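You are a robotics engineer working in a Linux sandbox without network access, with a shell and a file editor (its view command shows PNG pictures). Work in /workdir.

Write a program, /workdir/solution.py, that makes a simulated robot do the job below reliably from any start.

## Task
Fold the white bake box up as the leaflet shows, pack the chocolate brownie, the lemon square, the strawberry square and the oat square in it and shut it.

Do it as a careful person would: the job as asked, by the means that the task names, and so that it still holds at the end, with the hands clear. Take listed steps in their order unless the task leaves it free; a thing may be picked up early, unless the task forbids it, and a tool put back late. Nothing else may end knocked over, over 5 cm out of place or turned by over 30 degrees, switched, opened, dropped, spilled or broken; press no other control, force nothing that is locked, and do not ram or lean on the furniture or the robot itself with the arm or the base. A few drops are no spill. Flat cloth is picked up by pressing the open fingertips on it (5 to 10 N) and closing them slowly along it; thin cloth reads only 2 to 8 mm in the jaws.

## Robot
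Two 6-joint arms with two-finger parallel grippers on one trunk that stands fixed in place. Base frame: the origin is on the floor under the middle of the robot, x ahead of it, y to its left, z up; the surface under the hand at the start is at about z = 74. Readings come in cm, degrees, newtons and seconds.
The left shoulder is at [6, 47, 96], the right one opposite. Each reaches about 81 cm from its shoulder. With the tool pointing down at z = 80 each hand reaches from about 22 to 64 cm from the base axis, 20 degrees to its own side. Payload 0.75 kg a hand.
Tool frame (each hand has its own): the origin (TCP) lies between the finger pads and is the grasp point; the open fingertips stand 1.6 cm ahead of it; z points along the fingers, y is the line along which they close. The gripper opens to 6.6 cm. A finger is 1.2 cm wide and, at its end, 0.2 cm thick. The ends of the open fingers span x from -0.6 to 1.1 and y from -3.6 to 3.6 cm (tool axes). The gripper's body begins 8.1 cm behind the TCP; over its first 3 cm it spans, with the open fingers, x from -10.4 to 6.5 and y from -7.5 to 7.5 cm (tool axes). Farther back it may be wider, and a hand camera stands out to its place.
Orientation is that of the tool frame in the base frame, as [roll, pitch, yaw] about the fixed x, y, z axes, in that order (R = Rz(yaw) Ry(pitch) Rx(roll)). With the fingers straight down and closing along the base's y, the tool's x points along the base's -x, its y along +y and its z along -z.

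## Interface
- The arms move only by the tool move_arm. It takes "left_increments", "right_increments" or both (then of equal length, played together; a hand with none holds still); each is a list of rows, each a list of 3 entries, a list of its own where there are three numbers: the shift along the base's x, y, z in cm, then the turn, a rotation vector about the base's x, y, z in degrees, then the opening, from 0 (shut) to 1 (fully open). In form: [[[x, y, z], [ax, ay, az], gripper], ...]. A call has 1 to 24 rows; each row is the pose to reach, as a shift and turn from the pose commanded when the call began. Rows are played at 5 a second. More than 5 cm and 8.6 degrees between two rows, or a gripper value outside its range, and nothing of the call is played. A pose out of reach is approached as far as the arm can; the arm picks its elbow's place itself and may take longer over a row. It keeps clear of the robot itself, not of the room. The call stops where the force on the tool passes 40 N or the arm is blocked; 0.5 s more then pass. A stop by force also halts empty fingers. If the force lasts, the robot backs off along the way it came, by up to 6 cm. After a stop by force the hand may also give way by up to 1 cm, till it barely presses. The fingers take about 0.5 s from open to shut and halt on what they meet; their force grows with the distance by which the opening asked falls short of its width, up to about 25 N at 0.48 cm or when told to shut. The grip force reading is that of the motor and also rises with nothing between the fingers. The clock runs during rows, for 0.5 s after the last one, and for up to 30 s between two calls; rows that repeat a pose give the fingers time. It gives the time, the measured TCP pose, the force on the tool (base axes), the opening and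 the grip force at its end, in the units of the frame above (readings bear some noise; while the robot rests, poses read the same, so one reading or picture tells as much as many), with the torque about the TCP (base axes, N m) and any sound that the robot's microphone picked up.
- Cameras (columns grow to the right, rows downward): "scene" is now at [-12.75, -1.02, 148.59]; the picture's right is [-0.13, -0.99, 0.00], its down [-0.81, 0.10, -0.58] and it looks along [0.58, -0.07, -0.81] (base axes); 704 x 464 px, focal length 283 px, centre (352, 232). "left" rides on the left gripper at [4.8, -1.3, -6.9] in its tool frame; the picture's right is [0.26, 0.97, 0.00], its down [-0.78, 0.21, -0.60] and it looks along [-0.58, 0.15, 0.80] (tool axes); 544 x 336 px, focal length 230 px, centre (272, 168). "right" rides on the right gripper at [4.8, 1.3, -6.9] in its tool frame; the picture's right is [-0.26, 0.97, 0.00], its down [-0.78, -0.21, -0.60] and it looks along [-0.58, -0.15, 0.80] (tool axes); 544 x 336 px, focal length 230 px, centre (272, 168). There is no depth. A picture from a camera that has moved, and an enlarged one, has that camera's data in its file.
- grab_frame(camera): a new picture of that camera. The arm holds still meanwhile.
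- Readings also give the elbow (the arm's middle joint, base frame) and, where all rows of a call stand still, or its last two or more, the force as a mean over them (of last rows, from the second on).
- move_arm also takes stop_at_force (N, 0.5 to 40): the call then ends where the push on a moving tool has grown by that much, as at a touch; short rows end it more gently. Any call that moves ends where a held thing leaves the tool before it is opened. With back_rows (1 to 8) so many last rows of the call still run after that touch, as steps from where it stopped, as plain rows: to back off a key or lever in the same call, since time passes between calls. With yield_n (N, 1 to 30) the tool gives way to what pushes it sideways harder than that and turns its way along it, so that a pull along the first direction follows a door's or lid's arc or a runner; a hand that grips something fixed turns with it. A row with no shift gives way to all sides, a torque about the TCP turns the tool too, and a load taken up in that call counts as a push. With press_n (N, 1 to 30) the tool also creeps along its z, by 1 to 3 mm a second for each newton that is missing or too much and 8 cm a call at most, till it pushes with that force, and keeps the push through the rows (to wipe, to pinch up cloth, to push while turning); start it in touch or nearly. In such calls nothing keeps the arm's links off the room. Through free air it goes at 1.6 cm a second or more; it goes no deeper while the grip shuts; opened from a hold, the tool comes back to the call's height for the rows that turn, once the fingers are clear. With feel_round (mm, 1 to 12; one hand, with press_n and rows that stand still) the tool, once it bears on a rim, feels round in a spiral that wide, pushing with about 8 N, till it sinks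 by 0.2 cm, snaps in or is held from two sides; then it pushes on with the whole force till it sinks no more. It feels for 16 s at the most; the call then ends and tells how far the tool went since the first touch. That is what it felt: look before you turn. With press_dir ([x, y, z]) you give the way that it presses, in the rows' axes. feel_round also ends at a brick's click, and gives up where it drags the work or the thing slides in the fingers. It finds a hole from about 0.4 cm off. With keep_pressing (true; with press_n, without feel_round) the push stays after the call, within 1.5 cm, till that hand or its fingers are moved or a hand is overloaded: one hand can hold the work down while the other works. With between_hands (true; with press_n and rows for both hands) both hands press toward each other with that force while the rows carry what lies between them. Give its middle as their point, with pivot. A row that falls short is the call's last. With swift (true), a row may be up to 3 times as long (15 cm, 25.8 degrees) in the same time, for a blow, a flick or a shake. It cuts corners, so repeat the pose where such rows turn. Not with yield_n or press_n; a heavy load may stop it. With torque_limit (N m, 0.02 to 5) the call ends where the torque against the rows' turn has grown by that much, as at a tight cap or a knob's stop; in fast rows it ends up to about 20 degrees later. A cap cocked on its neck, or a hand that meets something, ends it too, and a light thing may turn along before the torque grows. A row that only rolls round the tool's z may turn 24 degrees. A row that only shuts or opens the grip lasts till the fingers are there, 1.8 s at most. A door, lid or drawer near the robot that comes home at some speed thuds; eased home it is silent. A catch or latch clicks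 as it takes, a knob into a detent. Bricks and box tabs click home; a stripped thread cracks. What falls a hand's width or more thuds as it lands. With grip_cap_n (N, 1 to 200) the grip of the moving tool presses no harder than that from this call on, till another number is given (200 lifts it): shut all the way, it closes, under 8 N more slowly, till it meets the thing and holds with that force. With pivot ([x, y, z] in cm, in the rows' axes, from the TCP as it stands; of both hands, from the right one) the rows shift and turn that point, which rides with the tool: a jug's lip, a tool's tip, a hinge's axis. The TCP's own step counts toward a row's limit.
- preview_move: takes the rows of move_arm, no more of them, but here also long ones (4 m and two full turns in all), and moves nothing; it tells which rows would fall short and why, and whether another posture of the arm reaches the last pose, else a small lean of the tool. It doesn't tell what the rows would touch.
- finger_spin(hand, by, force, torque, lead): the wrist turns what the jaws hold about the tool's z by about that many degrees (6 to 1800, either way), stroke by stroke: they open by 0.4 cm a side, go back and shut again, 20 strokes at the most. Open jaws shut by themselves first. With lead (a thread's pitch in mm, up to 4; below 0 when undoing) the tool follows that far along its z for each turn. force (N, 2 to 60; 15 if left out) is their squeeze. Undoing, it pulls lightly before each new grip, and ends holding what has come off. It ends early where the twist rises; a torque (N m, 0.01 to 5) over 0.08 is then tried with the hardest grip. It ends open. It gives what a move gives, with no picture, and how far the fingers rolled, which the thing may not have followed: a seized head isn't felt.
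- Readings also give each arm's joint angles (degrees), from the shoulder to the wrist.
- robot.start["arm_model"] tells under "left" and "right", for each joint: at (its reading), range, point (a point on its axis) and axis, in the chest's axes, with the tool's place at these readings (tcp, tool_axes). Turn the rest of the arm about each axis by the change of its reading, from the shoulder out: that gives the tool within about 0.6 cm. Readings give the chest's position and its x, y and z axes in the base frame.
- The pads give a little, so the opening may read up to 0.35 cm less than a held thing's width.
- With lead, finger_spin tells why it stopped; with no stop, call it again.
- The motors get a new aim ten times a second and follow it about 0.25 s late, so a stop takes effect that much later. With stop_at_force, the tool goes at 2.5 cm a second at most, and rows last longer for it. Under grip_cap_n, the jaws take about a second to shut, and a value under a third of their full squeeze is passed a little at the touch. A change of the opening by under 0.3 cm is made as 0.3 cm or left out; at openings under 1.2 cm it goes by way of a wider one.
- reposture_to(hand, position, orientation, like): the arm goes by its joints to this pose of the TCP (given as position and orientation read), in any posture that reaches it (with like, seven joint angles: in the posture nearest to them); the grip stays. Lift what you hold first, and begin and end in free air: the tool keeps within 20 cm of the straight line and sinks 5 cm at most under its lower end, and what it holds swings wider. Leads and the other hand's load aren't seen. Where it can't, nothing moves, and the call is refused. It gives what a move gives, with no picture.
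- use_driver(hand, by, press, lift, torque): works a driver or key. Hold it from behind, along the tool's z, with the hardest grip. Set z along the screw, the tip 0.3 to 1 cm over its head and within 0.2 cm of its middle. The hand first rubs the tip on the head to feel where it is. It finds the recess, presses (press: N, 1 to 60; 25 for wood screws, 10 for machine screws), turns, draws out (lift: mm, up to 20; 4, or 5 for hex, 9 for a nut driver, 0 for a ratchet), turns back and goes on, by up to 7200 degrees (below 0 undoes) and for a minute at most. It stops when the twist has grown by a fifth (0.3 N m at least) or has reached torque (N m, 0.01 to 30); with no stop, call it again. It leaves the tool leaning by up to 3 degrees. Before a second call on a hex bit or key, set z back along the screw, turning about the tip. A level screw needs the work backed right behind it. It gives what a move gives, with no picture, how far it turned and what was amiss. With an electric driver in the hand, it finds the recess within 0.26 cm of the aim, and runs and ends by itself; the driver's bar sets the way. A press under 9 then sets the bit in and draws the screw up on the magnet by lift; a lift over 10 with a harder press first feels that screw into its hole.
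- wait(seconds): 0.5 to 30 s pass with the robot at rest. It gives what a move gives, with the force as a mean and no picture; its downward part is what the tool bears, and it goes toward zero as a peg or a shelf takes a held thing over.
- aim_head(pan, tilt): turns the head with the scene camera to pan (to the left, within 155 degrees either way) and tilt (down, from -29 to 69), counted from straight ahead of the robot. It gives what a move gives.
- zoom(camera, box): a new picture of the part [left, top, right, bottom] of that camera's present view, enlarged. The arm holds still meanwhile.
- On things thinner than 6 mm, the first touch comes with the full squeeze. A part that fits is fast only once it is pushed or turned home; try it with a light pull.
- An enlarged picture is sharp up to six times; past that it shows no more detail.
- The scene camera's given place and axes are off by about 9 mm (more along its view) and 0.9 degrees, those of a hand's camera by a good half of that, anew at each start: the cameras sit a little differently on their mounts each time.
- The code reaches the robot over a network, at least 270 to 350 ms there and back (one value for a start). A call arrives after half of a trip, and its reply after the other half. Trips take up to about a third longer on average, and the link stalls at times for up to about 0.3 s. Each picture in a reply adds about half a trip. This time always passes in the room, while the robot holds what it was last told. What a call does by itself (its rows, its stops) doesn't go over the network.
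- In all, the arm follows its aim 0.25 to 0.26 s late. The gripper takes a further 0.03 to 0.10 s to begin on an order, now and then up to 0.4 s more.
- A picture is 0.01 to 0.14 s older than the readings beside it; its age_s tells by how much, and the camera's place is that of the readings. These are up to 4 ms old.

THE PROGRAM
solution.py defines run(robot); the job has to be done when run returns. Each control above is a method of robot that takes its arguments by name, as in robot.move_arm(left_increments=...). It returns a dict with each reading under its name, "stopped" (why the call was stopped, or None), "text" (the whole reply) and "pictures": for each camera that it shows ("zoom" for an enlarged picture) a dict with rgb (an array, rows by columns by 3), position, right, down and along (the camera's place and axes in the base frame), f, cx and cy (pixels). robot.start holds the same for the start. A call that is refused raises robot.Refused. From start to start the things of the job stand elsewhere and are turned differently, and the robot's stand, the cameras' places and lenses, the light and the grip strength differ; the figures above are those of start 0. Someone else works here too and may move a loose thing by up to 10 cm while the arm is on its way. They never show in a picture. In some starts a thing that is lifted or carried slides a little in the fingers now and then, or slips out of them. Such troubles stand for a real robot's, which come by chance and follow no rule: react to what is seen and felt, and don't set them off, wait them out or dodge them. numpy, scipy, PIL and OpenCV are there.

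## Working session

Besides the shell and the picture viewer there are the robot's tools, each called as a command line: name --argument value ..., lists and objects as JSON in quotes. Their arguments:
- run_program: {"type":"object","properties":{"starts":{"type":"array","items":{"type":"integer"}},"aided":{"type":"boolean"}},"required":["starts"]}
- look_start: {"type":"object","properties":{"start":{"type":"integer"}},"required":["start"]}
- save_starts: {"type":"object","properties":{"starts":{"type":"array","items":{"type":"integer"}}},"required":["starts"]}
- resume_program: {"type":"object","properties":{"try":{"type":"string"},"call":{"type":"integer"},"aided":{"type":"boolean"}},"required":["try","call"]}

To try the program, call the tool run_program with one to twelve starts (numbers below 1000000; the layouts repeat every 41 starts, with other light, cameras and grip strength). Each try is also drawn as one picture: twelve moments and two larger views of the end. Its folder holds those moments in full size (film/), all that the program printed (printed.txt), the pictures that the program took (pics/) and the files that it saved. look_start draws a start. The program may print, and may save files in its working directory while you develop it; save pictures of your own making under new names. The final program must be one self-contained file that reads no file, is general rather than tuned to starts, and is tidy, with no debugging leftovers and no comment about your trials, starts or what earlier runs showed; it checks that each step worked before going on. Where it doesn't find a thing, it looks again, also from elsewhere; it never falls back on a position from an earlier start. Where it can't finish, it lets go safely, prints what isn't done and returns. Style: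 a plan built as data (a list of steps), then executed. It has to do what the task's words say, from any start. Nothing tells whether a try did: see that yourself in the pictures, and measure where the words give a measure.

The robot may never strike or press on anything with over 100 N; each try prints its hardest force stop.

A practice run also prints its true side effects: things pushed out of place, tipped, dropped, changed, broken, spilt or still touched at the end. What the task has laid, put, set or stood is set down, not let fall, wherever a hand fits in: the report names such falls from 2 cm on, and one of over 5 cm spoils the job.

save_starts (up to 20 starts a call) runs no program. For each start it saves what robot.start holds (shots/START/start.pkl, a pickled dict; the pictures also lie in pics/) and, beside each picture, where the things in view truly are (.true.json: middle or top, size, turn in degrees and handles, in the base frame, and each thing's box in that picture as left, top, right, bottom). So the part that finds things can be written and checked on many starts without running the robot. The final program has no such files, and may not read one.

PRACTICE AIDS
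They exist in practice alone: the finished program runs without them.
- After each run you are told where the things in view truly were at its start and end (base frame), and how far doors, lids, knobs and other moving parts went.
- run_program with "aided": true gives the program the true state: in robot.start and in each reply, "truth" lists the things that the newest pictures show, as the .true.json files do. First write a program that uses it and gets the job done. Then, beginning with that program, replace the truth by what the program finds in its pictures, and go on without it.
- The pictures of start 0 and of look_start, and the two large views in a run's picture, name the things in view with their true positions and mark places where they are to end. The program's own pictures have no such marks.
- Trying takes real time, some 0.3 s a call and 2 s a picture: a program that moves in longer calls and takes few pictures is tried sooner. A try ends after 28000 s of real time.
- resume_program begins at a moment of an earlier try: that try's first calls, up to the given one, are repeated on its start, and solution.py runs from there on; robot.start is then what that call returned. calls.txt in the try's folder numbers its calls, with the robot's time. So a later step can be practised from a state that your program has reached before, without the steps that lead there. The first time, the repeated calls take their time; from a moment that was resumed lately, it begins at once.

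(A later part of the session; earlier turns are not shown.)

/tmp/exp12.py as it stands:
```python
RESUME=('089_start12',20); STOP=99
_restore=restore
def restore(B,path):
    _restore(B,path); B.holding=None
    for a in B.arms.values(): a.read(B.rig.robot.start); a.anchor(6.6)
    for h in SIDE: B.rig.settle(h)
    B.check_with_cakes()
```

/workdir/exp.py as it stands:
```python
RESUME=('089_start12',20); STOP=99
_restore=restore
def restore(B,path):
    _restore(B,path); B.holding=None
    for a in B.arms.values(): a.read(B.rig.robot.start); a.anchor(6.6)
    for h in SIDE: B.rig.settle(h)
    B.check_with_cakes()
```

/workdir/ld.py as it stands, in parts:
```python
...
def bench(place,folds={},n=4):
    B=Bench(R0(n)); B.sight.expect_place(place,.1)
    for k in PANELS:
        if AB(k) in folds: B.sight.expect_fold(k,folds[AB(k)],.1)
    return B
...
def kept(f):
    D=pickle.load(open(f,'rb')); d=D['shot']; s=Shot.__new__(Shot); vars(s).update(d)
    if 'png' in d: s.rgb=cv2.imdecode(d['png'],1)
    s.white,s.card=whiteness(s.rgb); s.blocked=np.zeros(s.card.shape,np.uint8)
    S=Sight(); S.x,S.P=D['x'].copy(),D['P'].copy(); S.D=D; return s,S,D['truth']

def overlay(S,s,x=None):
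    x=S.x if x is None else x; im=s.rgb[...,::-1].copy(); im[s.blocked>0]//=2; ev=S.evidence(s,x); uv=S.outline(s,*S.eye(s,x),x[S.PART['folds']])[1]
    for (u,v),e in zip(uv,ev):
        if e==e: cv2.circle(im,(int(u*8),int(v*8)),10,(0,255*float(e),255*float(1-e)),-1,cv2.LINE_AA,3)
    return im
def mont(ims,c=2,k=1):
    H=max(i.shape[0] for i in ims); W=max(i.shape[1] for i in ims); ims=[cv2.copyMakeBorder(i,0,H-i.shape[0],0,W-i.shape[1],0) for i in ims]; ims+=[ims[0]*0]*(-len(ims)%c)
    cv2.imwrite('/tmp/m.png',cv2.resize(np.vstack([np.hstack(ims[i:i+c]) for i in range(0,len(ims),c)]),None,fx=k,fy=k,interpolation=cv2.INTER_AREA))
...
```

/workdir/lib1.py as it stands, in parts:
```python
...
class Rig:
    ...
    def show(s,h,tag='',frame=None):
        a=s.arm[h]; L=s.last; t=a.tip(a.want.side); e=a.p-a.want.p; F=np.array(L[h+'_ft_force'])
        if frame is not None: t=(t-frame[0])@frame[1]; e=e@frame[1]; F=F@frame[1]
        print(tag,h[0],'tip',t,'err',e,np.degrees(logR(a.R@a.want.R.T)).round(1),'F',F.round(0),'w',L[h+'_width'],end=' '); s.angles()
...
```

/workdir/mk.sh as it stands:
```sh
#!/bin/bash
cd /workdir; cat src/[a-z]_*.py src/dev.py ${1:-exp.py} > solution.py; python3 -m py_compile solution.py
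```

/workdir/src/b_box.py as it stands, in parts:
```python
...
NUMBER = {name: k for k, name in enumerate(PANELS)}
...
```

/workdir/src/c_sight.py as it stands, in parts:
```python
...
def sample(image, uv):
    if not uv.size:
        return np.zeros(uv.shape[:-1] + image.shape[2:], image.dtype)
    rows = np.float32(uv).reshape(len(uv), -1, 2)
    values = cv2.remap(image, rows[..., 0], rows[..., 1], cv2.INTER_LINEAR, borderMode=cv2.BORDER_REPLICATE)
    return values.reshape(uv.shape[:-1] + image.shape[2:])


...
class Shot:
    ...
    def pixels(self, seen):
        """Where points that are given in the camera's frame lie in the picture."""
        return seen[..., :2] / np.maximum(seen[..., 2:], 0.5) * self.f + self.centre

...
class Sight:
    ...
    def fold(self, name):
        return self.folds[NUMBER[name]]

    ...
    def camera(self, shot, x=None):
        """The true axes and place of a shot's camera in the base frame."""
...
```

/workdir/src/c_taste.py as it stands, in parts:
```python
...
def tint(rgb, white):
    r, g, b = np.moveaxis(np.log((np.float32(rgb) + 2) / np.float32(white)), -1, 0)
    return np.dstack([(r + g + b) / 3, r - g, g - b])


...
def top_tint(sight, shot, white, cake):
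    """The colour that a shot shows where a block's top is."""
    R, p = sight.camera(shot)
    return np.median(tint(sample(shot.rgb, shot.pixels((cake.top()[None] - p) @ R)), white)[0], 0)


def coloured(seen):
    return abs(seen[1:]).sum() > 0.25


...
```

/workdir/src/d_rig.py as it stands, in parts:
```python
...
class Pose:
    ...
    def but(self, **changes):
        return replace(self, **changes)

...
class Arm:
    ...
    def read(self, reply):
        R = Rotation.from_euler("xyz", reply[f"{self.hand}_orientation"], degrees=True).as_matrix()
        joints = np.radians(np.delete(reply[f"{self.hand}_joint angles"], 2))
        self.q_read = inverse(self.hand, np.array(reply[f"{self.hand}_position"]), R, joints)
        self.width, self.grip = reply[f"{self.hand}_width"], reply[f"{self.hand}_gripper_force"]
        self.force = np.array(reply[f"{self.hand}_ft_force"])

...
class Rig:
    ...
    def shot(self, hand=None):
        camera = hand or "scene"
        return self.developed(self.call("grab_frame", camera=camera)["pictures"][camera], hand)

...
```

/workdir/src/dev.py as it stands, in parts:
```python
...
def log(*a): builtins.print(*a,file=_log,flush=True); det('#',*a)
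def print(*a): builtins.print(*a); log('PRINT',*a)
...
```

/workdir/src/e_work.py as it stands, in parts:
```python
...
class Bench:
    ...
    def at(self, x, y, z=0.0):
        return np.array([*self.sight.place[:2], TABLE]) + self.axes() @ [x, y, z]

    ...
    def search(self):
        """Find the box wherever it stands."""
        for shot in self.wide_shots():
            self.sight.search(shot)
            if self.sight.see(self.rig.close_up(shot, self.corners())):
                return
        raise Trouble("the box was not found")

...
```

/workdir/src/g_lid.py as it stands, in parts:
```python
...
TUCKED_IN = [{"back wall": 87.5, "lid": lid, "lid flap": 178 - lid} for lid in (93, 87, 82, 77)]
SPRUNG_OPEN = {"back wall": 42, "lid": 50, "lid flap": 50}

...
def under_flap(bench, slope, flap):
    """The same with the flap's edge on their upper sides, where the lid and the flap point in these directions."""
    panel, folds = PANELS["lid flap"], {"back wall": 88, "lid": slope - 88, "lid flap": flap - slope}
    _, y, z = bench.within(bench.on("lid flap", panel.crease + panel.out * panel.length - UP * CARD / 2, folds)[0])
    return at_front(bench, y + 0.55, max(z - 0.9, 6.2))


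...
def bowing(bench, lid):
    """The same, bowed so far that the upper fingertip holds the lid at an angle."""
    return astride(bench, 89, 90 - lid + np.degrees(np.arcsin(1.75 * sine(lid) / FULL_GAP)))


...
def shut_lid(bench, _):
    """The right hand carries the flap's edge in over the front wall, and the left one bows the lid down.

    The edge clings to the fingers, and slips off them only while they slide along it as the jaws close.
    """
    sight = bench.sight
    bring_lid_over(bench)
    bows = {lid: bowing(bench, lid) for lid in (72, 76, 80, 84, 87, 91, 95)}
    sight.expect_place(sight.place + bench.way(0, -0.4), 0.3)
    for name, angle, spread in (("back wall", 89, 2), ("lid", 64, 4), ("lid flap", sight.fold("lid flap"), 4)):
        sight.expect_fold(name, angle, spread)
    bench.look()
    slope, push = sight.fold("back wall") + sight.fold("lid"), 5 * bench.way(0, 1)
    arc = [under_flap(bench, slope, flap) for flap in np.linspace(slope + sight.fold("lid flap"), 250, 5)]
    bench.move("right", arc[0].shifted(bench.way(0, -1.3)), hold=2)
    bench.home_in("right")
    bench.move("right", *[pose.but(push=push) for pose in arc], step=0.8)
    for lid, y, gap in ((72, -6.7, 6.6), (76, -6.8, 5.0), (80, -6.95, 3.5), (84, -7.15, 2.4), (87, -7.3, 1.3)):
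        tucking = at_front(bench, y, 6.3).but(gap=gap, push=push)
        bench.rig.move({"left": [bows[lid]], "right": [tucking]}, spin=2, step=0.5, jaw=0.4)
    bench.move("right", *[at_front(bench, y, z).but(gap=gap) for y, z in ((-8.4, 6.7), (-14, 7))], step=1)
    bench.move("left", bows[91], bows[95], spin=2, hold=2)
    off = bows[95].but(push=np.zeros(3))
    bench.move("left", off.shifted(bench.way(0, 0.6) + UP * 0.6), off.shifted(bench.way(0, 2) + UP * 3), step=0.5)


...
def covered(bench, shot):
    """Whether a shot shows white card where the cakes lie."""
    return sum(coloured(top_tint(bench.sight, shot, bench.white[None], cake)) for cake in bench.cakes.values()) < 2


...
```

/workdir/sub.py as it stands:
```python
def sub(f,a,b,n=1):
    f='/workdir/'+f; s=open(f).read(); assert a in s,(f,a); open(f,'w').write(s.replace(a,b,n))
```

View /workdir/runs/091_start12/film.png

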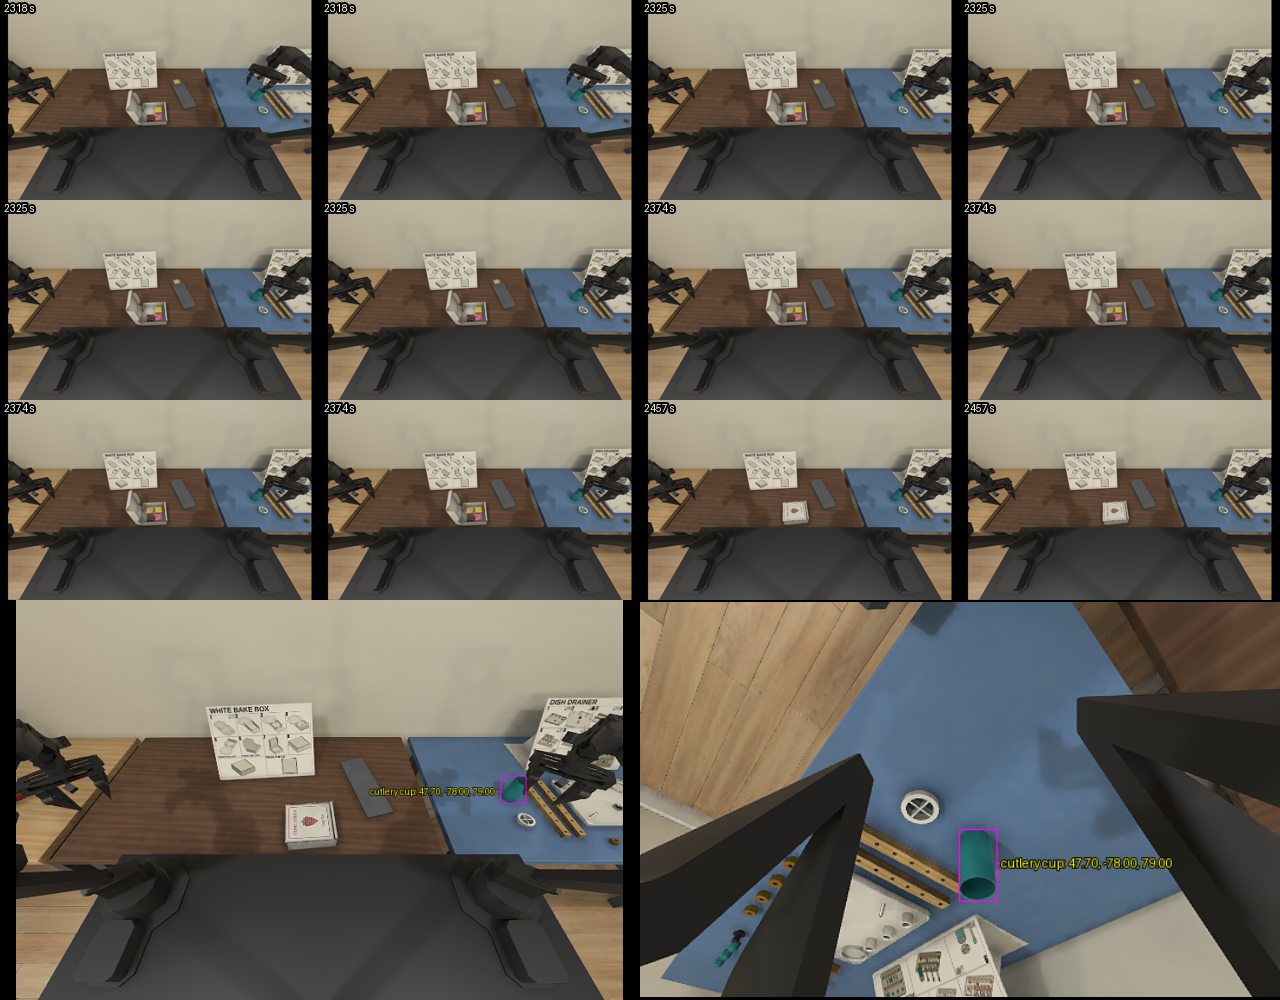

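```bash
cd /workdir && cat > tk.sh <<'EOF'
#!/bin/bash
# tk.sh dy dz
cp exp12.py.txt exp.py
cat >> exp.py <<EOT
_at_front=at_front
def at_front(B,y,z): return _at_front(B,y+($1),z+($2)) if z>6 else _at_front(B,y,z)
STOP=22
EOT
./mk.sh
EOF
chmod +x tk.sh; ./tk.sh 0.4 0.6
```

```text
(no output)
```

resume_program --try "089_start12" --call 955 --aided true

```text
start 12: the program ran to its end; ended at 2442 s after 70 calls; force stops 0; side effects: none; picture: runs/092_start12/film.png
truly, at the start (base frame, cm): white bake box middle [39.9, 23.0, 74.1], turned -12.0 degrees; chocolate brownie middle [42.5, -22.9, 76.2], turned -71.0 degrees; white bake box inside top [39.9, 23.1, 74.3], turned -12.0 degrees; lemon square middle [50.2, -19.9, 76.2], turned -78.0 degrees; strawberry square middle [58.3, -18.4, 76.2], turned -72.0 degrees; oat square middle [66.0, -15.5, 76.2], turned -76.0 degrees; slate board middle [54.3, -19.2, 74.6], turned -74.0 degrees; white bake box left front ear middle [27.2, 14.2, 74.1], turned to -0.0 degrees (shut 90.0, open 0.0); white bake box front wall middle [37.6, 12.1, 74.1], turned to -0.0 degrees (shut 90.0, open 0.0); white bake box wall top middle [37.0, 9.4, 74.1], turned to -0.0 degrees (shut 90.0, open 0.0); white bake box inner wall middle [36.4, 6.7, 74.1], turned to 0.0 degrees (shut 90.0, open 0.0); white bake box left side middle [29.5, 25.2, 74.1], turned to 0.0 degrees (shut 90.0, open 0.0); white bake box right front ear middle [47.9, 9.8, 74.1], turned to -0.0 degrees (shut 90.0, open 0.0); white bake box right side middle [50.3, 20.8, 74.1], turned to 0.0 degrees (shut 90.0, open 0.0); white bake box left back ear middle [31.8, 36.0, 74.1], turned to 0.0 degrees (shut 90.0, open 0.0); white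 bake box back wall middle [42.2, 33.9, 74.1], turned to -0.0 degrees (shut 90.0, open 0.0)
truly, at the end (base frame, cm): white bake box middle [32.6, 3.4, 74.1], turned 4.0 degrees; cutlery cup middle [47.7, -78.0, 79.0], turned -90.0 degrees
truly, parts that move: white bake box left front ear turns from 90 (shut) to 0 (open) degrees: -0 at the start, -0 to 89.6 on the way, 89.6 at the end; white bake box front wall turns from 90 (shut) to 0 (open) degrees: -0 at the start, -0 to 90.5 on the way, 89.5 at the end; white bake box wall top turns from 90 (shut) to 0 (open) degrees: -0 at the start, -0 to 78.8 on the way, 78.6 at the end; white bake box inner wall turns from 90 (shut) to 0 (open) degrees: 0 at the start, 0 to 100.4 on the way, 100.4 at the end; white bake box left side turns from 90 (shut) to 0 (open) degrees: 0 at the start, 0 to 89.2 on the way, 89.2 at the end; white bake box right front ear turns from 90 (shut) to 0 (open) degrees: -0 at the start, -0 to -0 on the way, -0 at the end; white bake box right side turns from 90 (shut) to 0 (open) degrees: 0 at the start, 0 to 89.2 on the way, 89.2 at the end; white bake box left back ear turns from 90 (shut) to 0 (open) degrees: 0 at the start, 0 to 92.1 on the way, 89.6 at the end
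```

```bash
cd /workdir && grep -A60 '== 21' runs/092_start12/detail.txt | grep -v travel | cut -c1-190; ./tk.sh -0.4 -0.5
```

```text
# == 21 shut the lid call 895 t57
898 bring_lid_over R 0.1,-9.2,3.9 e 0.1,0.1,0.1 w6.60 g0 F-2,-4,2 box 0.2,0.5,1.0 
902 bring_lid_over L -0.1,14.5,0.5 e -0.1,0.1,-0.2 w0.00 g8 F-2,1,3 box 0.2,0.7,1.0 
903 bring_lid_over L -0.3,10.0,3.3 e -0.3,0.0,-0.1 w0.00 g8 F-2,2,1 box 0.2,0.7,1.0 z74.3 t1 bw=72 lid=44
904 bring_lid_over L -0.4,8.9,3.4 e -0.3,0.0,-0.3 w6.60 g0 F-0,4,-2 box 0.2,0.6,1.0 bw=90 lid=67 rbe=91
905 bring_lid_over R 0.3,-12.7,9.1 e 0.3,-0.1,-0.1 w6.60 g0 F-1,-0,-3 box 0.2,0.2,1.0 bw=89
#   906 see 0.97  box 0.2,0.4,1.3 wt=83(79) iw=97(100) bw=89 lid=67 lf=58(54)
907 shut_lid R 0.1,-10.3,8.9 e 0.1,0.0,0.0 w6.60 g0 F-3,-3,1 box 0.2,0.3,1.3 bw=87 lid=68
908 shut_lid R 0.0,-7.0,7.6 e 0.0,0.1,0.4 w6.60 g0 F-2,-5,2 box 0.3,0.1,0.3 bw=86 lf=103 lid=66
909 shut_lid L -0.2,8.7,4.0 e -0.2,-0.4,0.4 w6.60 g0 F-3,4,4 R 0.1,-6.8,6.6 e 0.1,-0.0,0.1 w6.60 g0 F-0,-5,-1 box 0.3,0.1,0.3 bw=89 lf=112 lid=67
910 shut_lid L 0.0,8.5,4.4 e 0.0,-0.5,0.8 w6.60 g0 F-4,6,8 R -0.1,-6.6,6.6 e -0.1,0.3,0.1 w4.90 g0 F1,-2,-2 box 0.5,-0.1,1.3 bw=90 lf=120 lid=66
911 shut_lid L 0.2,8.6,4.1 e 0.2,-0.4,0.5 w6.60 g0 F-2,4,5 R -0.2,-6.7,6.5 e -0.2,0.3,-0.0 w3.40 g0 F2,0,-2 box 0.7,-0.3,1.3 bw=86 lf=130 lid=77 rbe=90
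912 shut_lid L 0.2,8.5,4.2 e 0.2,-0.5,0.6 w6.60 g0 F-2,7,12 R -0.1,-7.1,6.3 e -0.1,0.1,-0.3 w2.50 g0 F2,-0,-5 box 0.7,-0.3,1.3 lbe=89 bw=88 lf=132 lid=78 rbe=89
913 shut_lid L 0.4,8.4,4.4 e 0.3,-0.6,0.9 w6.58 g0 F-2,7,9 R -0.2,-7.3,6.2 e -0.2,0.0,-0.3 w1.35 g0 F2,-1,-4 box 0.9,-0.3,2.3 lbe=90 bw=89 rbe=90
914 shut_lid R 0.0,-14.2,7.2 e 0.0,-0.1,-0.1 w1.33 g0 F4,3,-3 box 0.9,-0.3,2.3 lbe=89 bw=87 lf=91 lid=84 rbe=89
915 shut_lid L 0.2,8.4,4.0 e 0.2,-0.6,0.4 w6.60 g0 F-2,4,3 box 0.9,-0.3,2.3 lbe=92 bw=89 lf=90 lid=90 rbe=92
916 shut_lid L -0.0,11.0,6.4 e -0.0,-0.1,-0.2 w6.60 g0 F3,-3,-2 box 0.8,-0.2,2.3 lbe=90 bw=87 lf=87 lid=92 rbe=90
#   920 see 0.91 at 32.4,3.1,3 box 0.2,0.3,0.6 lid=89(92?) lf=91(87?)
# == stop 22 call 920
# end call 920 t134
```

resume_program --try "089_start12" --call 955 --aided true

```text
start 12: the program ran to its end; ended at 2490 s after 87 calls; force stops 0; side effects: none; picture: runs/093_start12/film.png
truly, at the start (base frame, cm): white bake box middle [39.9, 23.0, 74.1], turned -12.0 degrees; chocolate brownie middle [42.5, -22.9, 76.2], turned -71.0 degrees; white bake box inside top [39.9, 23.1, 74.3], turned -12.0 degrees; lemon square middle [50.2, -19.9, 76.2], turned -78.0 degrees; strawberry square middle [58.3, -18.4, 76.2], turned -72.0 degrees; oat square middle [66.0, -15.5, 76.2], turned -76.0 degrees; slate board middle [54.3, -19.2, 74.6], turned -74.0 degrees; white bake box left front ear middle [27.2, 14.2, 74.1], turned to -0.0 degrees (shut 90.0, open 0.0); white bake box front wall middle [37.6, 12.1, 74.1], turned to -0.0 degrees (shut 90.0, open 0.0); white bake box wall top middle [37.0, 9.4, 74.1], turned to -0.0 degrees (shut 90.0, open 0.0); white bake box inner wall middle [36.4, 6.7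, 74.1], turned to 0.0 degrees (shut 90.0, open 0.0); white bake box left side middle [29.5, 25.2, 74.1], turned to 0.0 degrees (shut 90.0, open 0.0); white bake box right front ear middle [47.9, 9.8, 74.1], turned to -0.0 degrees (shut 90.0, open 0.0); white bake box right side middle [50.3, 20.8, 74.1], turned to 0.0 degrees (shut 90.0, open 0.0); white bake box left back ear middle [31.8, 36.0, 74.1], turned to 0.0 degrees (shut 90.0, open 0.0); white bake box back wall middle [42.2, 33.9, 74.1], turned to -0.0 degrees (shut 90.0, open 0.0)
truly, at the end (base frame, cm): white bake box middle [34.2, 1.3, 74.1], turned 9.0 degrees; chocolate brownie middle [30.4, 4.2, 75.3], turned 8.0 degrees; white bake box inside top [34.1, 1.5, 74.3], turned 9.0 degrees; lemon square middle [37.9, -1.4, 75.3], turned 8.0 degrees; strawberry square middle [31.4, -2.0, 75.3], turned 8.0 degrees; oat square middle [36.6, 5.5, 75.3], turned -81.0 degrees; cutlery cup middle [47.7, -78.0, 79.0], turned -90.0 degrees
truly, parts that move: white bake box left front ear turns from 90 (shut) to 0 (open) degrees: -0 at the start, -0 to 89.6 on the way, 89.6 at the end; white bake box front wall turns from 90 (shut) to 0 (open) degrees: -0 at the start, -0 to 90.5 on the way, 89.6 at the end; white bake box wall top turns from 90 (shut) to 0 (open) degrees: -0 at the start, -0 to 78.8 on the way, 78.2 at the end; white bake box inner wall turns from 90 (shut) to 0 (open) degrees: 0 at the start, 0 to 100.8 on the way, 100.8 at the end; white bake box left side turns from 90 (shut) to 0 (open) degrees: 0 at the start, 0 to 88.8 on the way, 88.8 at the end; white bake box right front ear turns from 90 (shut) to 0 (open) degrees: -0 at the start, -0 to -0 on the way, -0 at the end; white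 bake box right side turns from 90 (shut) to 0 (open) degrees: 0 at the start, 0 to 88.8 on the way, 88.8 at the end; white bake box left back ear turns from 90 (shut) to 0 (open) degrees: 0 at the start, 0 to 93.1 on the way, 88.5 at the end
```

```bash
cd /workdir && grep -A60 '== 21' runs/093_start12/detail.txt | grep -v travel | cut -c1-190
```

```text
# == 21 shut the lid call 886 t44
889 bring_lid_over R 0.1,-9.2,4.0 e 0.1,0.0,0.1 w6.60 g0 F-1,-3,2 box 0.2,0.5,1.0 
893 bring_lid_over L -0.0,14.4,0.6 e -0.0,-0.0,-0.1 w0.00 g8 F-3,1,3 box 0.2,0.6,1.0 
894 bring_lid_over L -0.2,10.0,3.3 e -0.2,0.0,-0.1 w0.00 g7 F-3,4,2 box 0.2,0.6,1.0 bw=71 lid=45
895 bring_lid_over L -0.3,8.8,3.4 e -0.3,-0.1,-0.2 w6.60 g0 F-1,3,-2 box 0.2,0.5,1.0 bw=90 lid=66 rbe=91
896 bring_lid_over R -0.0,-13.3,8.1 e -0.0,0.1,-0.1 w6.60 g0 F3,3,-2 box 0.2,0.3,1.0 bw=89 lid=67
#   897 see 0.97  box 0.2,0.4,1.1 wt=83(79) iw=97(100) bw=88 lid=68
898 shut_lid R 0.0,-11.2,8.0 e 0.0,0.1,0.1 w6.60 g0 F-3,-3,2 box 0.2,0.3,1.1 bw=88
899 shut_lid R -0.2,-7.8,6.4 e -0.2,0.2,0.3 w6.60 g0 F-2,-6,1 box 0.2,0.2,1.1 lf=77 lid=66
900 shut_lid L -0.1,8.7,4.0 e -0.1,-0.3,0.4 w6.58 g0 F-3,6,5 R -0.1,-7.6,5.5 e -0.1,-0.0,0.0 w6.60 g0 F-3,-6,0 box 0.3,0.2,1.1 bw=90 lf=88 lid=64
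901 shut_lid L 0.2,8.5,4.5 e 0.2,-0.5,0.9 w6.60 g0 F-4,8,13 R -0.2,-7.5,5.4 e -0.2,0.2,0.0 w5.16 g0 F0,-4,-3 box 0.7,-0.2,1.1 lf=94
902 shut_lid L 0.5,8.3,4.8 e 0.4,-0.6,1.2 w6.60 g0 F-4,8,11 R -0.2,-7.6,5.3 e -0.2,0.2,-0.1 w3.40 g0 F3,-1,-4 box 1.0,-0.5,2.1 lf=100
903 shut_lid L 0.6,8.3,4.9 e 0.5,-0.7,1.4 w6.58 g0 F-4,9,15 R -0.3,-7.9,5.1 e -0.3,0.1,-0.3 w2.50 g0 F2,-1,-6 box 1.1,-0.6,2.1 bw=91 lf=101 lid=66
904 shut_lid L 0.8,8.1,5.1 e 0.7,-0.9,1.6 w6.60 g0 F-3,8,15 R -0.4,-8.1,5.0 e -0.4,0.1,-0.5 w1.36 g0 F1,-1,-7 box 1.4,-0.8,4.1 bw=90 lf=104 lid=67
905 shut_lid R -0.0,-14.9,6.0 e -0.1,-0.0,-0.1 w1.35 g0 F3,2,-3 box 1.4,-1.2,4.1 wt=78 iw=101 lbe=89 bw=86 lf=47 lid=81 rbe=89
906 shut_lid L 0.2,8.2,4.3 e 0.2,-0.8,0.7 w6.58 g0 F-3,5,6 box 1.4,-1.2,4.1 lbe=93 bw=91 lf=45 lid=85 rbe=93
907 shut_lid L 0.1,11.0,6.4 e 0.0,-0.1,-0.2 w6.60 g0 F2,-3,-2 box 1.3,-1.0,4.1 lbe=89 bw=83 lf=47 lid=63 rbe=89
#   911 see 0.96 at 32.9,2.1,5 box 0.2,0.5,0.7 bw=52(83?) lid=50(63?) lf=51(47?)
915 bring_lid_over R 0.1,-9.3,3.9 e 0.1,-0.0,0.1 w6.55 g0 F-3,-2,1 box 0.2,0.5,0.7 bw=52
919 bring_lid_over L -0.1,13.7,2.1 e -0.1,0.1,-0.1 w0.00 g6 F-1,1,2 box 0.2,0.6,0.7 
920 bring_lid_over L -0.1,10.0,3.4 e -0.1,0.0,-0.0 w0.00 g6 F-2,2,1 box 0.1,0.6,0.7 bw=72 lid=49
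921 bring_lid_over L -0.2,8.8,3.5 e -0.2,-0.1,-0.2 w6.60 g0 F-1,4,-3 box 0.2,0.5,0.7 lbe=90 bw=90 lid=65 rbe=90
922 bring_lid_over R -0.0,-13.4,8.1 e -0.0,0.0,-0.0 w6.55 g0 F4,3,-3 box 0.2,0.3,0.7 lid=66
#   923 see 0.97  box 0.2,0.5,0.8 wt=83(78) iw=97(101) bw=88 lid=68(66) lf=47
924 shut_lid R 0.0,-11.4,8.8 e 0.0,0.1,0.1 w6.55 g0 F-4,-3,2 box 0.3,0.4,0.8 bw=89
925 shut_lid R -0.2,-7.8,6.5 e -0.2,0.1,0.2 w6.55 g0 F-3,-5,2 box 0.3,0.3,0.8 lf=70 lid=63
926 shut_lid L -0.1,8.6,4.2 e -0.1,-0.4,0.6 w6.60 g0 F-2,7,8 R -0.1,-7.6,5.5 e -0.1,0.0,0.0 w6.55 g0 F-3,-7,0 box 0.4,0.2,0.8 bw=90 lf=81
927 shut_lid L 0.2,8.5,4.6 e 0.2,-0.5,1.0 w6.60 g0 F-4,9,12 R -0.1,-7.4,5.5 e -0.1,0.3,0.0 w5.03 g0 F0,-4,-2 box 0.8,-0.2,1.8 lf=90 lid=62
928 shut_lid L 0.5,8.2,4.9 e 0.5,-0.7,1.4 w6.60 g0 F-3,9,13 R -0.1,-7.6,5.3 e -0.1,0.3,-0.1 w3.48 g0 F1,-1,-3 box 1.2,-0.5,2.8 lf=96
929 shut_lid L 0.6,8.1,5.2 e 0.6,-0.9,1.6 w6.58 g0 F-4,11,16 R -0.3,-7.9,5.1 e -0.3,0.1,-0.3 w2.49 g0 F2,0,-6 box 1.3,-0.8,2.8 lf=98 lid=64
930 shut_lid L 0.6,8.0,5.2 e 0.7,-1.0,1.7 w6.60 g0 F-2,9,14 R -0.4,-8.1,5.0 e -0.4,0.0,-0.4 w1.33 g0 F2,-1,-8 box 1.4,-0.9,2.8 lf=105 lid=67
931 shut_lid R 0.0,-14.9,6.1 e 0.0,0.0,-0.0 w1.33 g0 F4,3,-3 box 1.4,-1.2,3.8 lbe=89 bw=86 lf=48 lid=80 rbe=89
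932 shut_lid L 0.1,8.1,4.3 e 0.1,-0.9,0.8 w6.60 g0 F-2,6,6 box 1.4,-1.2,3.8 lbe=92 bw=90 lf=47 lid=85 rbe=91
933 shut_lid L 0.0,11.0,6.4 e 0.1,-0.1,-0.2 w6.60 g0 F2,-5,-2 box 1.3,-0.6,3.8 lbe=89 bw=83 lf=48 lid=64 rbe=89
#   937 see 0.64 at 33.9,0.8,8 box 0.3,0.5,0.9 lid=87(64?) lf=91(48?)
# == stop 22 call 937
# end call 937 t208
```

```bash
cd /workdir && cat ld.py | head -60; ls runs/093_start12/keep | tail; cat src/c_taste.py
```

```text
import pickle,sys,types,numpy as np,os
os.makedirs('/tmp/mock',exist_ok=True); src=open('/workdir/solution.py').read(); os.chdir('/tmp/mock')
M=types.ModuleType('sol'); sys.modules['sol']=M; exec(compile(src,'/workdir/solution.py','exec'),M.__dict__)
globals().update({k:v for k,v in vars(M).items() if not k.startswith('__') and k!='print'})
class R0:
    def __init__(s,n=4): s.start=pickle.load(open(f'/workdir/shots/{n}/start.pkl','rb'))
def bench(place,folds={},n=4):
    B=Bench(R0(n)); B.sight.expect_place(place,.1)
    for k in PANELS:
        if AB(k) in folds: B.sight.expect_fold(k,folds[AB(k)],.1)
    return B
TRAY=dict(ls=89,rs=89,lfe=88,rfe=88,lbe=91,rbe=91,fw=89,wt=86,iw=93)
import json,glob
def things(n):
    T=json.load(open(glob.glob(f'/workdir/shots/{n}/pics/*scene.true.json')[0])); T=T if isinstance(T,list) else T['things']
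    return {t['name']:t for t in T}
def kept(f):
    D=pickle.load(open(f,'rb')); d=D['shot']; s=Shot.__new__(Shot); vars(s).update(d)
    if 'png' in d: s.rgb=cv2.imdecode(d['png'],1)
    s.white,s.card=whiteness(s.rgb); s.blocked=np.zeros(s.card.shape,np.uint8)
    S=Sight(); S.x,S.P=D['x'].copy(),D['P'].copy(); S.D=D; return s,S,D['truth']

def overlay(S,s,x=None):
    x=S.x if x is None else x; im=s.rgb[...,::-1].copy(); im[s.blocked>0]//=2; ev=S.evidence(s,x); uv=S.outline(s,*S.eye(s,x),x[S.PART['folds']])[1]
    for (u,v),e in zip(uv,ev):
        if e==e: cv2.circle(im,(int(u*8),int(v*8)),10,(0,255*float(e),255*float(1-e)),-1,cv2.LINE_AA,3)
    return im
def mont(ims,c=2,k=1):
    H=max(i.shape[0] for i in ims); W=max(i.shape[1] for i in ims); ims=[cv2.copyMakeBorder(i,0,H-i.shape[0],0,W-i.shape[1],0) for i in ims]; ims+=[ims[0]*0]*(-len(ims)%c)
    cv2.imwrite('/tmp/m.png',cv2.resize(np.vstack([np.hstack(ims[i:i+c]) for i in range(0,len(ims),c)]),None,fx=k,fy=k,interpolation=cv2.INTER_AREA))
def layout(n):
    T={}
    for f in glob.glob(f'/workdir/shots/{n}/pics/*.true.json'):
        for t in json.load(open(f))['things']: T[t['name']]=t
    if 'slate board' not in T:
        c=np.array([t['centre'] for k,t in T.items() if k in TINTS]); d=np.linalg.svd(c-c.mean(0))[2][0]
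        T['slate board']=dict(centre=[*c.mean(0)[:2].round(1),74.6],yaw=round(bearing(d)+90))
    return T
def pic(run,name,like):
    d=json.load(open(f'/workdir/runs/{run}/pics/{name}.json')); d['rgb']=cv2.imread(f'/workdir/runs/{run}/pics/{name}.png')[...,::-1].copy()
    return Shot(d,None,{})
def truex(S,T):
    x=S.x.copy()
    for k,name in enumerate(PANELS):
        if name in T and 'now' in T[name]: x[33+k]=T[name]['now']
    return x
0853_see.pkl
0862_cakes.pkl
0880_see.pkl
0886_cakes.pkl
0897_see.pkl
0911_see.pkl
0923_see.pkl
0937_see.pkl


# --------------------------------------------------------------------------
# Seeing the cakes, the slate and the table
# --------------------------------------------------------------------------

# Lightness, red over green and green over blue, as logarithms and against the white card.
TINTS = {"chocolate brownie": (-1.2, 0.35, 0.22), "lemon square": (-0.5, 0.13, 0.9),
         "strawberry square": (-0.5, 0.52, -0.1), "oat square": (-0.38, 0.16, 0.38)}
TINT_WEIGHTS = np.float32([0.35, 1, 1])
CAKE_WIDTH, CAKE_HEIGHT, SLATE_HEIGHT = 5.0, 2.0, 1.2
CAKE_CORNERS = np.array([(x, y, z) for x in (-1, 1) for y in (-1, 1) for z in (-1, 1)]) \
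    * [CAKE_WIDTH / 2, CAKE_WIDTH / 2, CAKE_HEIGHT / 2]
PLAIN_FIT, FAINT_FIT = 0.42, 0.28
SLATE_HALF = np.array([5.5, 16.5])


def rectangle(low, high):
    return np.array([low, (high[0], low[1]), high, (low[0], high[1])], float)


def placed(points, place):
    """Level points of a thing's own frame when it stands at a place (x, y, yaw)."""
    return points @ about_z(np.radians(place[2]))[:2, :2].T + place[:2]


def outside(points, place, half):
    """How far points lie outside a rectangle; less than zero inside."""
    return (abs((points[..., :2] - place[:2]) @ about_z(np.radians(place[2]))[:2, :2]) - half).max(-1)


def overlap(a, b):
    return cv2.intersectConvexConvex(np.float32(a), np.float32(b))[0] > 0


@dataclass(eq=False)
class Cake:
    middle: np.ndarray
    yaw: float = 0.0
    fit: float = 0.0    # how plainly its outline showed, from 0 to about 1

    @property
    def place(self):
        return np.array([*self.middle[:2], self.yaw])

    def outline(self):
        """Points round the cake at half its height."""
        corners = placed(rectangle([-CAKE_WIDTH / 2] * 2, [CAKE_WIDTH / 2] * 2), self.place)
        return np.insert(np.linspace(corners, np.roll(corners, 1, 0), 6).reshape(-1, 2), 2, self.middle[2], axis=1)

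    def top(self):
        """Points on the middle part of its top."""
        steps = np.linspace(-1.5, 1.5, 9)
        return self.middle + [(x, y, CAKE_HEIGHT / 2) for x in steps for y in steps]

    def gap_to(self, points):
        """How far points stay from the cake."""
        beside = outside(points, self.place, CAKE_WIDTH / 2)
        return np.maximum(beside, points[..., 2] - self.middle[2] - CAKE_HEIGHT / 2)


def tint(rgb, white):
    r, g, b = np.moveaxis(np.log((np.float32(rgb) + 2) / np.float32(white)), -1, 0)
    return np.dstack([(r + g + b) / 3, r - g, g - b])


def fit_cake(sight, shot, white, middle, reach):
    """The block near a place whose outline best follows the steps of colour in a shot."""
    (R, p), tints = sight.camera(shot), tint(cv2.GaussianBlur(shot.rgb, (0, 0), 0.8), white)
    looks = np.dstack([np.clip(2.5 * (tints[..., 1] + tints[..., 2]), 0.25, 1.1), 0.3 * tints[..., 0]])
    best, yaws = Cake(middle), np.arange(0, 90, 7.5)
    for step, span, spin in ((0.3, reach, 2.5), (0.12, 0.36, 1.0), (0.04, 0.12, 0.0)):
        soft = cv2.GaussianBlur(looks, (0, 0), max(0.6, 0.6 * step * shot.f / np.linalg.norm(middle - p)))
        grid = np.arange(-span, span + 0.01, step)
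        middles, best = best.middle + np.array([(x, y, 0) for x in grid for y in grid]), Cake(best.middle)
        for yaw in yaws:
            corners = CAKE_CORNERS @ about_z(np.radians(yaw)).T
            seen = shot.pixels((corners + middles.mean(0) - p) @ R)
            ring = corners[cv2.convexHull(np.float32(seen), returnPoints=False)[:, 0]]
            outline = np.vstack([np.linspace(a, b, int(2 * np.linalg.norm(b - a)) + 2)[1:-1]
                                 for a, b in zip(ring, np.roll(ring, 1, 0))])
            inner, outer = (shot.pixels((middles[:, None] + outline * (1 + s * (0.04 + step / 4)) - p) @ R)
                            for s in (-1, 1))
            steps, clear = sample(soft, inner) - sample(soft, outer), shot.clear(outer)
            fits = ((steps[..., 0] + abs(steps[..., 1])) * clear).sum(1) / np.maximum(clear.sum(1), 0.6 * len(outline))
            if fits.max() > best.fit:
                best = Cake(middles[np.argmax(fits)], yaw, fits.max())
        yaws = best.yaw + spin * np.arange(-3, 4)
    return best


def top_tint(sight, shot, white, cake):
    """The colour that a shot shows where a block's top is."""
    R, p = sight.camera(shot)
    return np.median(tint(sample(shot.rgb, shot.pixels((cake.top()[None] - p) @ R)), white)[0], 0)


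def coloured(seen):
    return abs(seen[1:]).sum() > 0.25


def kind_of(seen):
    """Which of the cakes, if any, has a colour."""
    if coloured(seen):
        return min(TINTS, key=lambda name: np.linalg.norm((seen - TINTS[name]) * TINT_WEIGHTS))


def spot_cakes(sight, shot, white, near_edge):
    """For each cake, the places in a wide shot where a patch of its colour stands out, likeliest first."""
    places, uv = sight.top_view(shot, TABLE + 2.7, (near_edge, 80), (-62, 50))
    tints, clear, spots = tint(sample(shot.rgb, uv), white) * TINT_WEIGHTS, shot.clear(uv), {}
    patch = cv2.GaussianBlur(tints, (0, 0), 1.8)
    around = [np.roll(cv2.GaussianBlur(tints, (0, 0), 1.0), np.int32(np.round(8.6 * heading(a)[:2])), (0, 1))
              for a in range(0, 360, 30)]
    contrast = np.minimum(np.percentile(np.linalg.norm(around - patch, axis=-1), 25, axis=0), 0.3)
    for name, own in TINTS.items():
        score = np.where(clear, 1.5 * contrast - np.linalg.norm(patch - own * TINT_WEIGHTS, axis=-1), -9)
        peaks = (score == cv2.dilate(score, np.ones((11, 11)))) & (score > -0.2)
        spots[name] = places[peaks][np.argsort(-score[peaks])]
    return spots


def find_slate(sight, shot, white, near_edge, spots):
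    """The place of the grey board; spots with a cake count for it."""
    places, uv = sight.top_view(shot, TABLE + SLATE_HEIGHT, (near_edge, 80), (-62, 30))
    rgb = sample(shot.rgb, uv) / white
    card = 2 * rgb[..., 2] - rgb[..., 0]
    likeness = (np.clip(card / 0.1 - 0.8, 0, 1) - np.clip(card / 0.15 - 4.2, 0, 1) - 0.4) * shot.clear(uv)
    for spot in spots:
        likeness[np.linalg.norm((places - spot)[..., :2], axis=2) < 2.5] = 2.5
    return best_match(likeness, places, lambda yaw: [placed(rectangle(-SLATE_HALF, SLATE_HALF), [0, 0, yaw])],
                      range(0, 180, 2))


def find_table_edge(sight, shot, within):
    """The x of the table's near edge, or of where it goes out of sight, given an x that lies on the table."""
    places, uv = sight.top_view(shot, TABLE, (17, max(within, 22)), (0, 36))
    level = np.log(np.float32(sample(shot.rgb, uv)) + 8)
    steps = np.linalg.norm(level[2:] - level[:-2], axis=2) > 0.3
    return np.median(np.where(steps, places[1:-1, :, 0], 17).max(0))
```

```bash
cd /workdir && cat > /tmp/v.py <<'EOF'
from ld import *
ims=[]
for f in ['093_start12/keep/0911_see','093_start12/keep/0923_see','093_start12/keep/0937_see','092_start12/keep/0920_see']:
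    s,S,T=kept('/workdir/runs/'+f+'.pkl'); ims.append(overlay(S,s,S.D['after']))
mont(ims,2,.9)
EOF
PYTHONPATH=. python3 /tmp/v.py
```

```text
Traceback (most recent call last):
  File "/tmp/v.py", line 1, in <module>
    from ld import *
  File "/workdir/ld.py", line 3, in <module>
    M=types.ModuleType('sol'); sys.modules['sol']=M; exec(compile(src,'/workdir/solution.py','exec'),M.__dict__)
                                                     ~~~~^^^^^^^^^^^^^^^^^^^^^^^^^^^^^^^^^^^^^^^^^^^^^^^^^^^^^^^
  File "/workdir/solution.py", line 14, in <module>
    import cv2
ModuleNotFoundError: No module named 'cv2'
```

View /tmp/m.png

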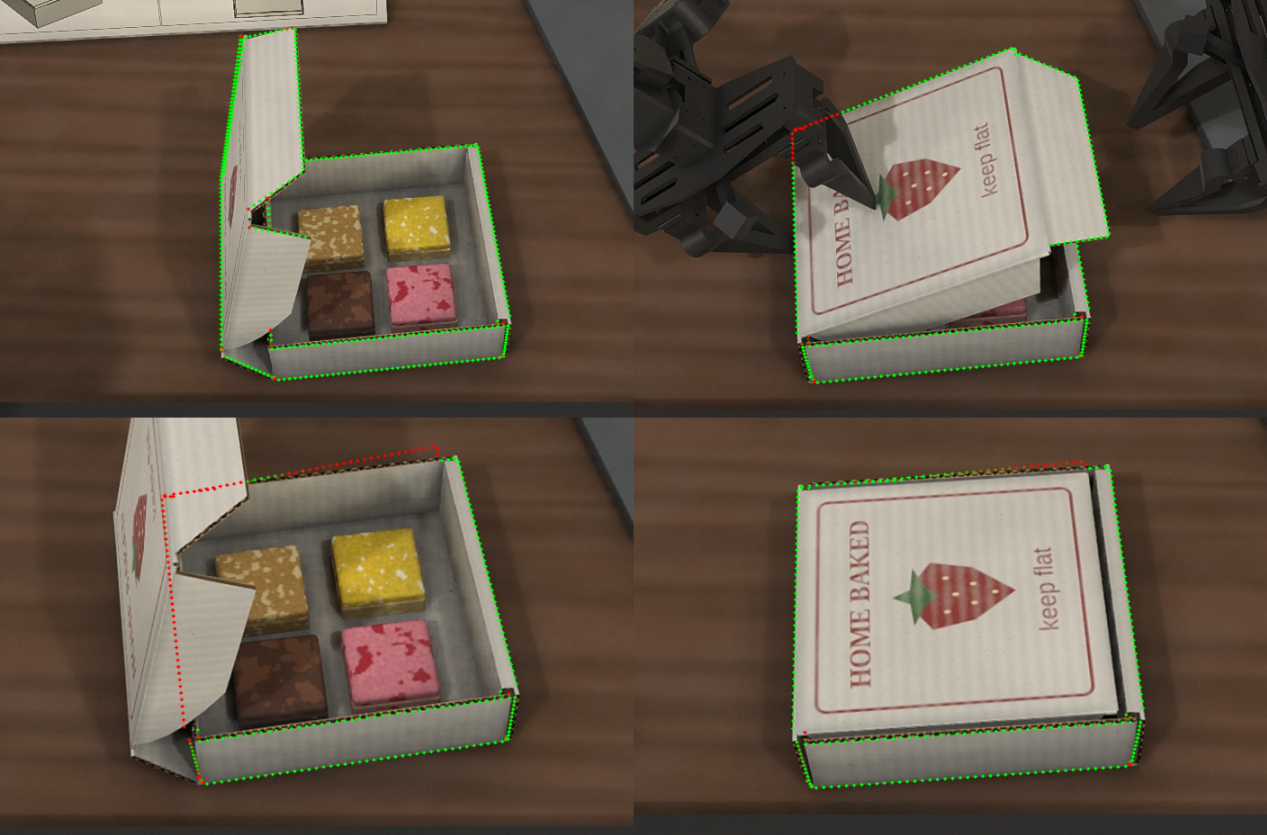

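```bash
cd /workdir && cat > e.py <<'EOF'
from sub import sub
sub('src/g_lid.py','''    return at_front(bench, y + 0.55, max(z - 0.9, 6.2))''','''    return at_front(bench, y + 0.65, max(z - 1.1, 6.2))''')
sub('src/g_lid.py','''    The edge clings to the fingers, and slips off them only while they slide along it as the jaws close.
''','''    The edge clings to the fingers. It slips off once the flap lies nearly along them and the closing jaws rub it.
''')
sub('src/g_lid.py','''    bows = {lid: bowing(bench, lid) for lid in (72, 76, 80, 84, 87, 91, 95)}
''','''    bows = {lid: bowing(bench, lid) for lid in (70, 74, 78, 82, 86, 91, 95)}
''')
sub('src/g_lid.py','''sight.fold("lid flap"), 250, 5)]''','''sight.fold("lid flap"), 270, 7)]''')
sub('src/g_lid.py','''    for lid, y, gap in ((72, -6.7, 6.6), (76, -6.8, 5.0), (80, -6.95, 3.5), (84, -7.15, 2.4), (87, -7.3, 1.3)):
        tucking = at_front(bench, y, 6.3).but(gap=gap, push=push)
''','''    for lid, y, z, gap in TUCKING:
        tucking = at_front(bench, y, z).but(gap=gap, push=push)
''')
sub('src/g_lid.py','''SPRUNG_OPEN =''','''# The lid's angle, and the y, the z and the opening of the fingers that keep the flap in.
TUCKING = [(70, -5.5, 7.0, 6.6), (74, -5.6, 6.9, 4.8), (78, -6.1, 6.7, 3.2), (82, -6.8, 6.5, 2.0), (86, -7.3, 6.4, 1.3)]
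SPRUNG_OPEN =''')
sub('src/g_lid.py','''    """Whether a shot shows white card where the cakes lie."""
    return sum(coloured(top_tint(bench.sight, shot, bench.white[None], cake)) for cake in bench.cakes.values()) < 2
''','''    """Whether a shot shows little but white card over the front half of the box, where the cakes would show."""
    R, p = bench.sight.camera(shot)
    points = np.array([[bench.at(x, y, 2.3) for x in np.arange(-5.5, 5.6, 0.25)] for y in np.arange(-6, 1, 0.25)])
    return coloured(tint(sample(shot.rgb, shot.pixels((points - p) @ R)), bench.white[None])).mean() < 0.3
''')
sub('src/c_taste.py','''    return abs(seen[1:]).sum() > 0.25''','''    return abs(seen[..., 1:]).sum(-1) > 0.25''')
EOF
python3 e.py; : > exp.py; ./mk.sh; cat > v.py <<'EOF'
from ld import *
import re
for run in sorted(glob.glob('/workdir/runs/08[5-9]_*')+glob.glob('/workdir/runs/09*')):
    try: L=open(run+'/log.txt').read()
    except: continue
    m=re.search(r'== 21 .*call (\d+)',L)
    if not m: continue
    for f in sorted(glob.glob(run+'/keep/*_see.pkl')):
        if int(f[-12:-8])<int(m[1])-12: continue
        s,S,T=kept(f); B=bench(S.place); B.sight.x=S.D['x']; B.white=S.D['white']
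        if S.D['x'][33+NUMBER['lid']]==64: continue
        out=[]
        for z,y0,y1 in((2.3,-6,1),(2.3,-6,4),(3.5,-6,1)):
          o=[]
          for dx,dy in((0,0),(1.5,-1.5),(-1.5,1.5),(1.5,1.5),(-1.5,-1.5)):
            R,p=B.sight.camera(s); pts=np.array([[B.at(x+dx,y+dy,z) for x in np.arange(-5.5,5.6,.25)] for y in np.arange(y0,y1,.25)])
            o.append(coloured(tint(sample(s.rgb,s.pixels((pts-p)@R)),B.white[None])).mean())
          out.append('%.2f (%.2f-%.2f)'%(o[0],min(o),max(o)))
        print(f[14:],'est lid %.0f'%S.D['after'][33+NUMBER['lid']],*out)
EOF
python3 v.py
```

```text
087_start4/keep/1226_see.pkl est lid 45 0.69 (0.55-0.81) 0.76 (0.53-0.86) 0.65 (0.51-0.82)
087_start4/keep/1242_see.pkl est lid 72 0.12 (0.07-0.17) 0.18 (0.15-0.18) 0.12 (0.07-0.16)
087_start4/keep/1252_see.pkl est lid 83 0.15 (0.10-0.24) 0.18 (0.16-0.20) 0.13 (0.08-0.20)
087_start4/keep/1260_see.pkl est lid 84 0.13 (0.04-0.22) 0.16 (0.13-0.18) 0.11 (0.08-0.19)
088_start0/keep/1070_see.pkl est lid 47 0.67 (0.55-0.73) 0.74 (0.51-0.78) 0.63 (0.51-0.78)
088_start0/keep/1087_see.pkl est lid 74 0.08 (0.05-0.15) 0.16 (0.12-0.16) 0.08 (0.04-0.15)
088_start0/keep/1097_see.pkl est lid 93 0.70 (0.59-0.72) 0.78 (0.55-0.78) 0.66 (0.55-0.76)
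088_start18/keep/1012_see.pkl est lid 47 0.69 (0.59-0.72) 0.76 (0.54-0.77) 0.65 (0.53-0.76)
088_start18/keep/1030_see.pkl est lid 72 0.07 (0.04-0.15) 0.15 (0.12-0.15) 0.08 (0.04-0.15)
088_start18/keep/1040_see.pkl est lid 93 0.12 (0.06-0.17) 0.17 (0.14-0.17) 0.12 (0.07-0.18)
089_start3/keep/1042_see.pkl est lid 47 0.78 (0.57-0.85) 0.83 (0.59-0.87) 0.74 (0.53-0.89)
089_start3/keep/1061_see.pkl est lid 69 0.10 (0.10-0.21) 0.16 (0.14-0.18) 0.10 (0.08-0.16)
089_start3/keep/1074_see.pkl est lid 53 0.76 (0.56-0.82) 0.82 (0.58-0.84) 0.71 (0.51-0.87)
089_start3/keep/1085_see.pkl est lid 70 0.09 (0.09-0.20) 0.16 (0.13-0.17) 0.10 (0.07-0.15)
089_start3/keep/1098_see.pkl est lid 53 0.77 (0.60-0.79) 0.83 (0.60-0.83) 0.74 (0.56-0.84)
089_start3/keep/1111_see.pkl est lid 72 0.10 (0.10-0.19) 0.15 (0.12-0.16) 0.09 (0.08-0.16)
089_start3/keep/1124_see.pkl est lid 53 0.73 (0.58-0.77) 0.81 (0.57-0.81) 0.71 (0.53-0.84)
089_start3/keep/1137_see.pkl est lid 70 0.09 (0.09-0.20) 0.14 (0.11-0.16) 0.10 (0.10-0.18)
089_start3/keep/1150_see.pkl est lid 53 0.70 (0.53-0.78) 0.76 (0.54-0.81) 0.68 (0.51-0.86)
089_start3/keep/1161_see.pkl est lid 71 0.10 (0.10-0.21) 0.15 (0.13-0.17) 0.10 (0.10-0.18)
089_start3/keep/1174_see.pkl est lid 53 0.72 (0.54-0.77) 0.78 (0.55-0.81) 0.67 (0.53-0.82)
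091_start12/keep/0883_see.pkl est lid 48 0.70 (0.59-0.75) 0.78 (0.55-0.80) 0.64 (0.51-0.77)
091_start12/keep/0914_see.pkl est lid 89 0.15 (0.09-0.22) 0.16 (0.16-0.18) 0.15 (0.09-0.23)
091_start12/keep/0923_see.pkl est lid 93 0.12 (0.07-0.22) 0.15 (0.15-0.18) 0.11 (0.08-0.19)
092_start12/keep/0889_see.pkl est lid 48 0.70 (0.59-0.75) 0.78 (0.55-0.80) 0.64 (0.51-0.78)
092_start12/keep/0920_see.pkl est lid 89 0.15 (0.09-0.22) 0.15 (0.15-0.17) 0.15 (0.09-0.22)
093_start12/keep/0880_see.pkl est lid 48 0.70 (0.59-0.75) 0.78 (0.55-0.80) 0.63 (0.51-0.77)
093_start12/keep/0911_see.pkl est lid 50 0.75 (0.61-0.75) 0.81 (0.62-0.81) 0.75 (0.61-0.75)
093_start12/keep/0937_see.pkl est lid 87 0.75 (0.60-0.75) 0.79 (0.63-0.79) 0.75 (0.60-0.75)
```

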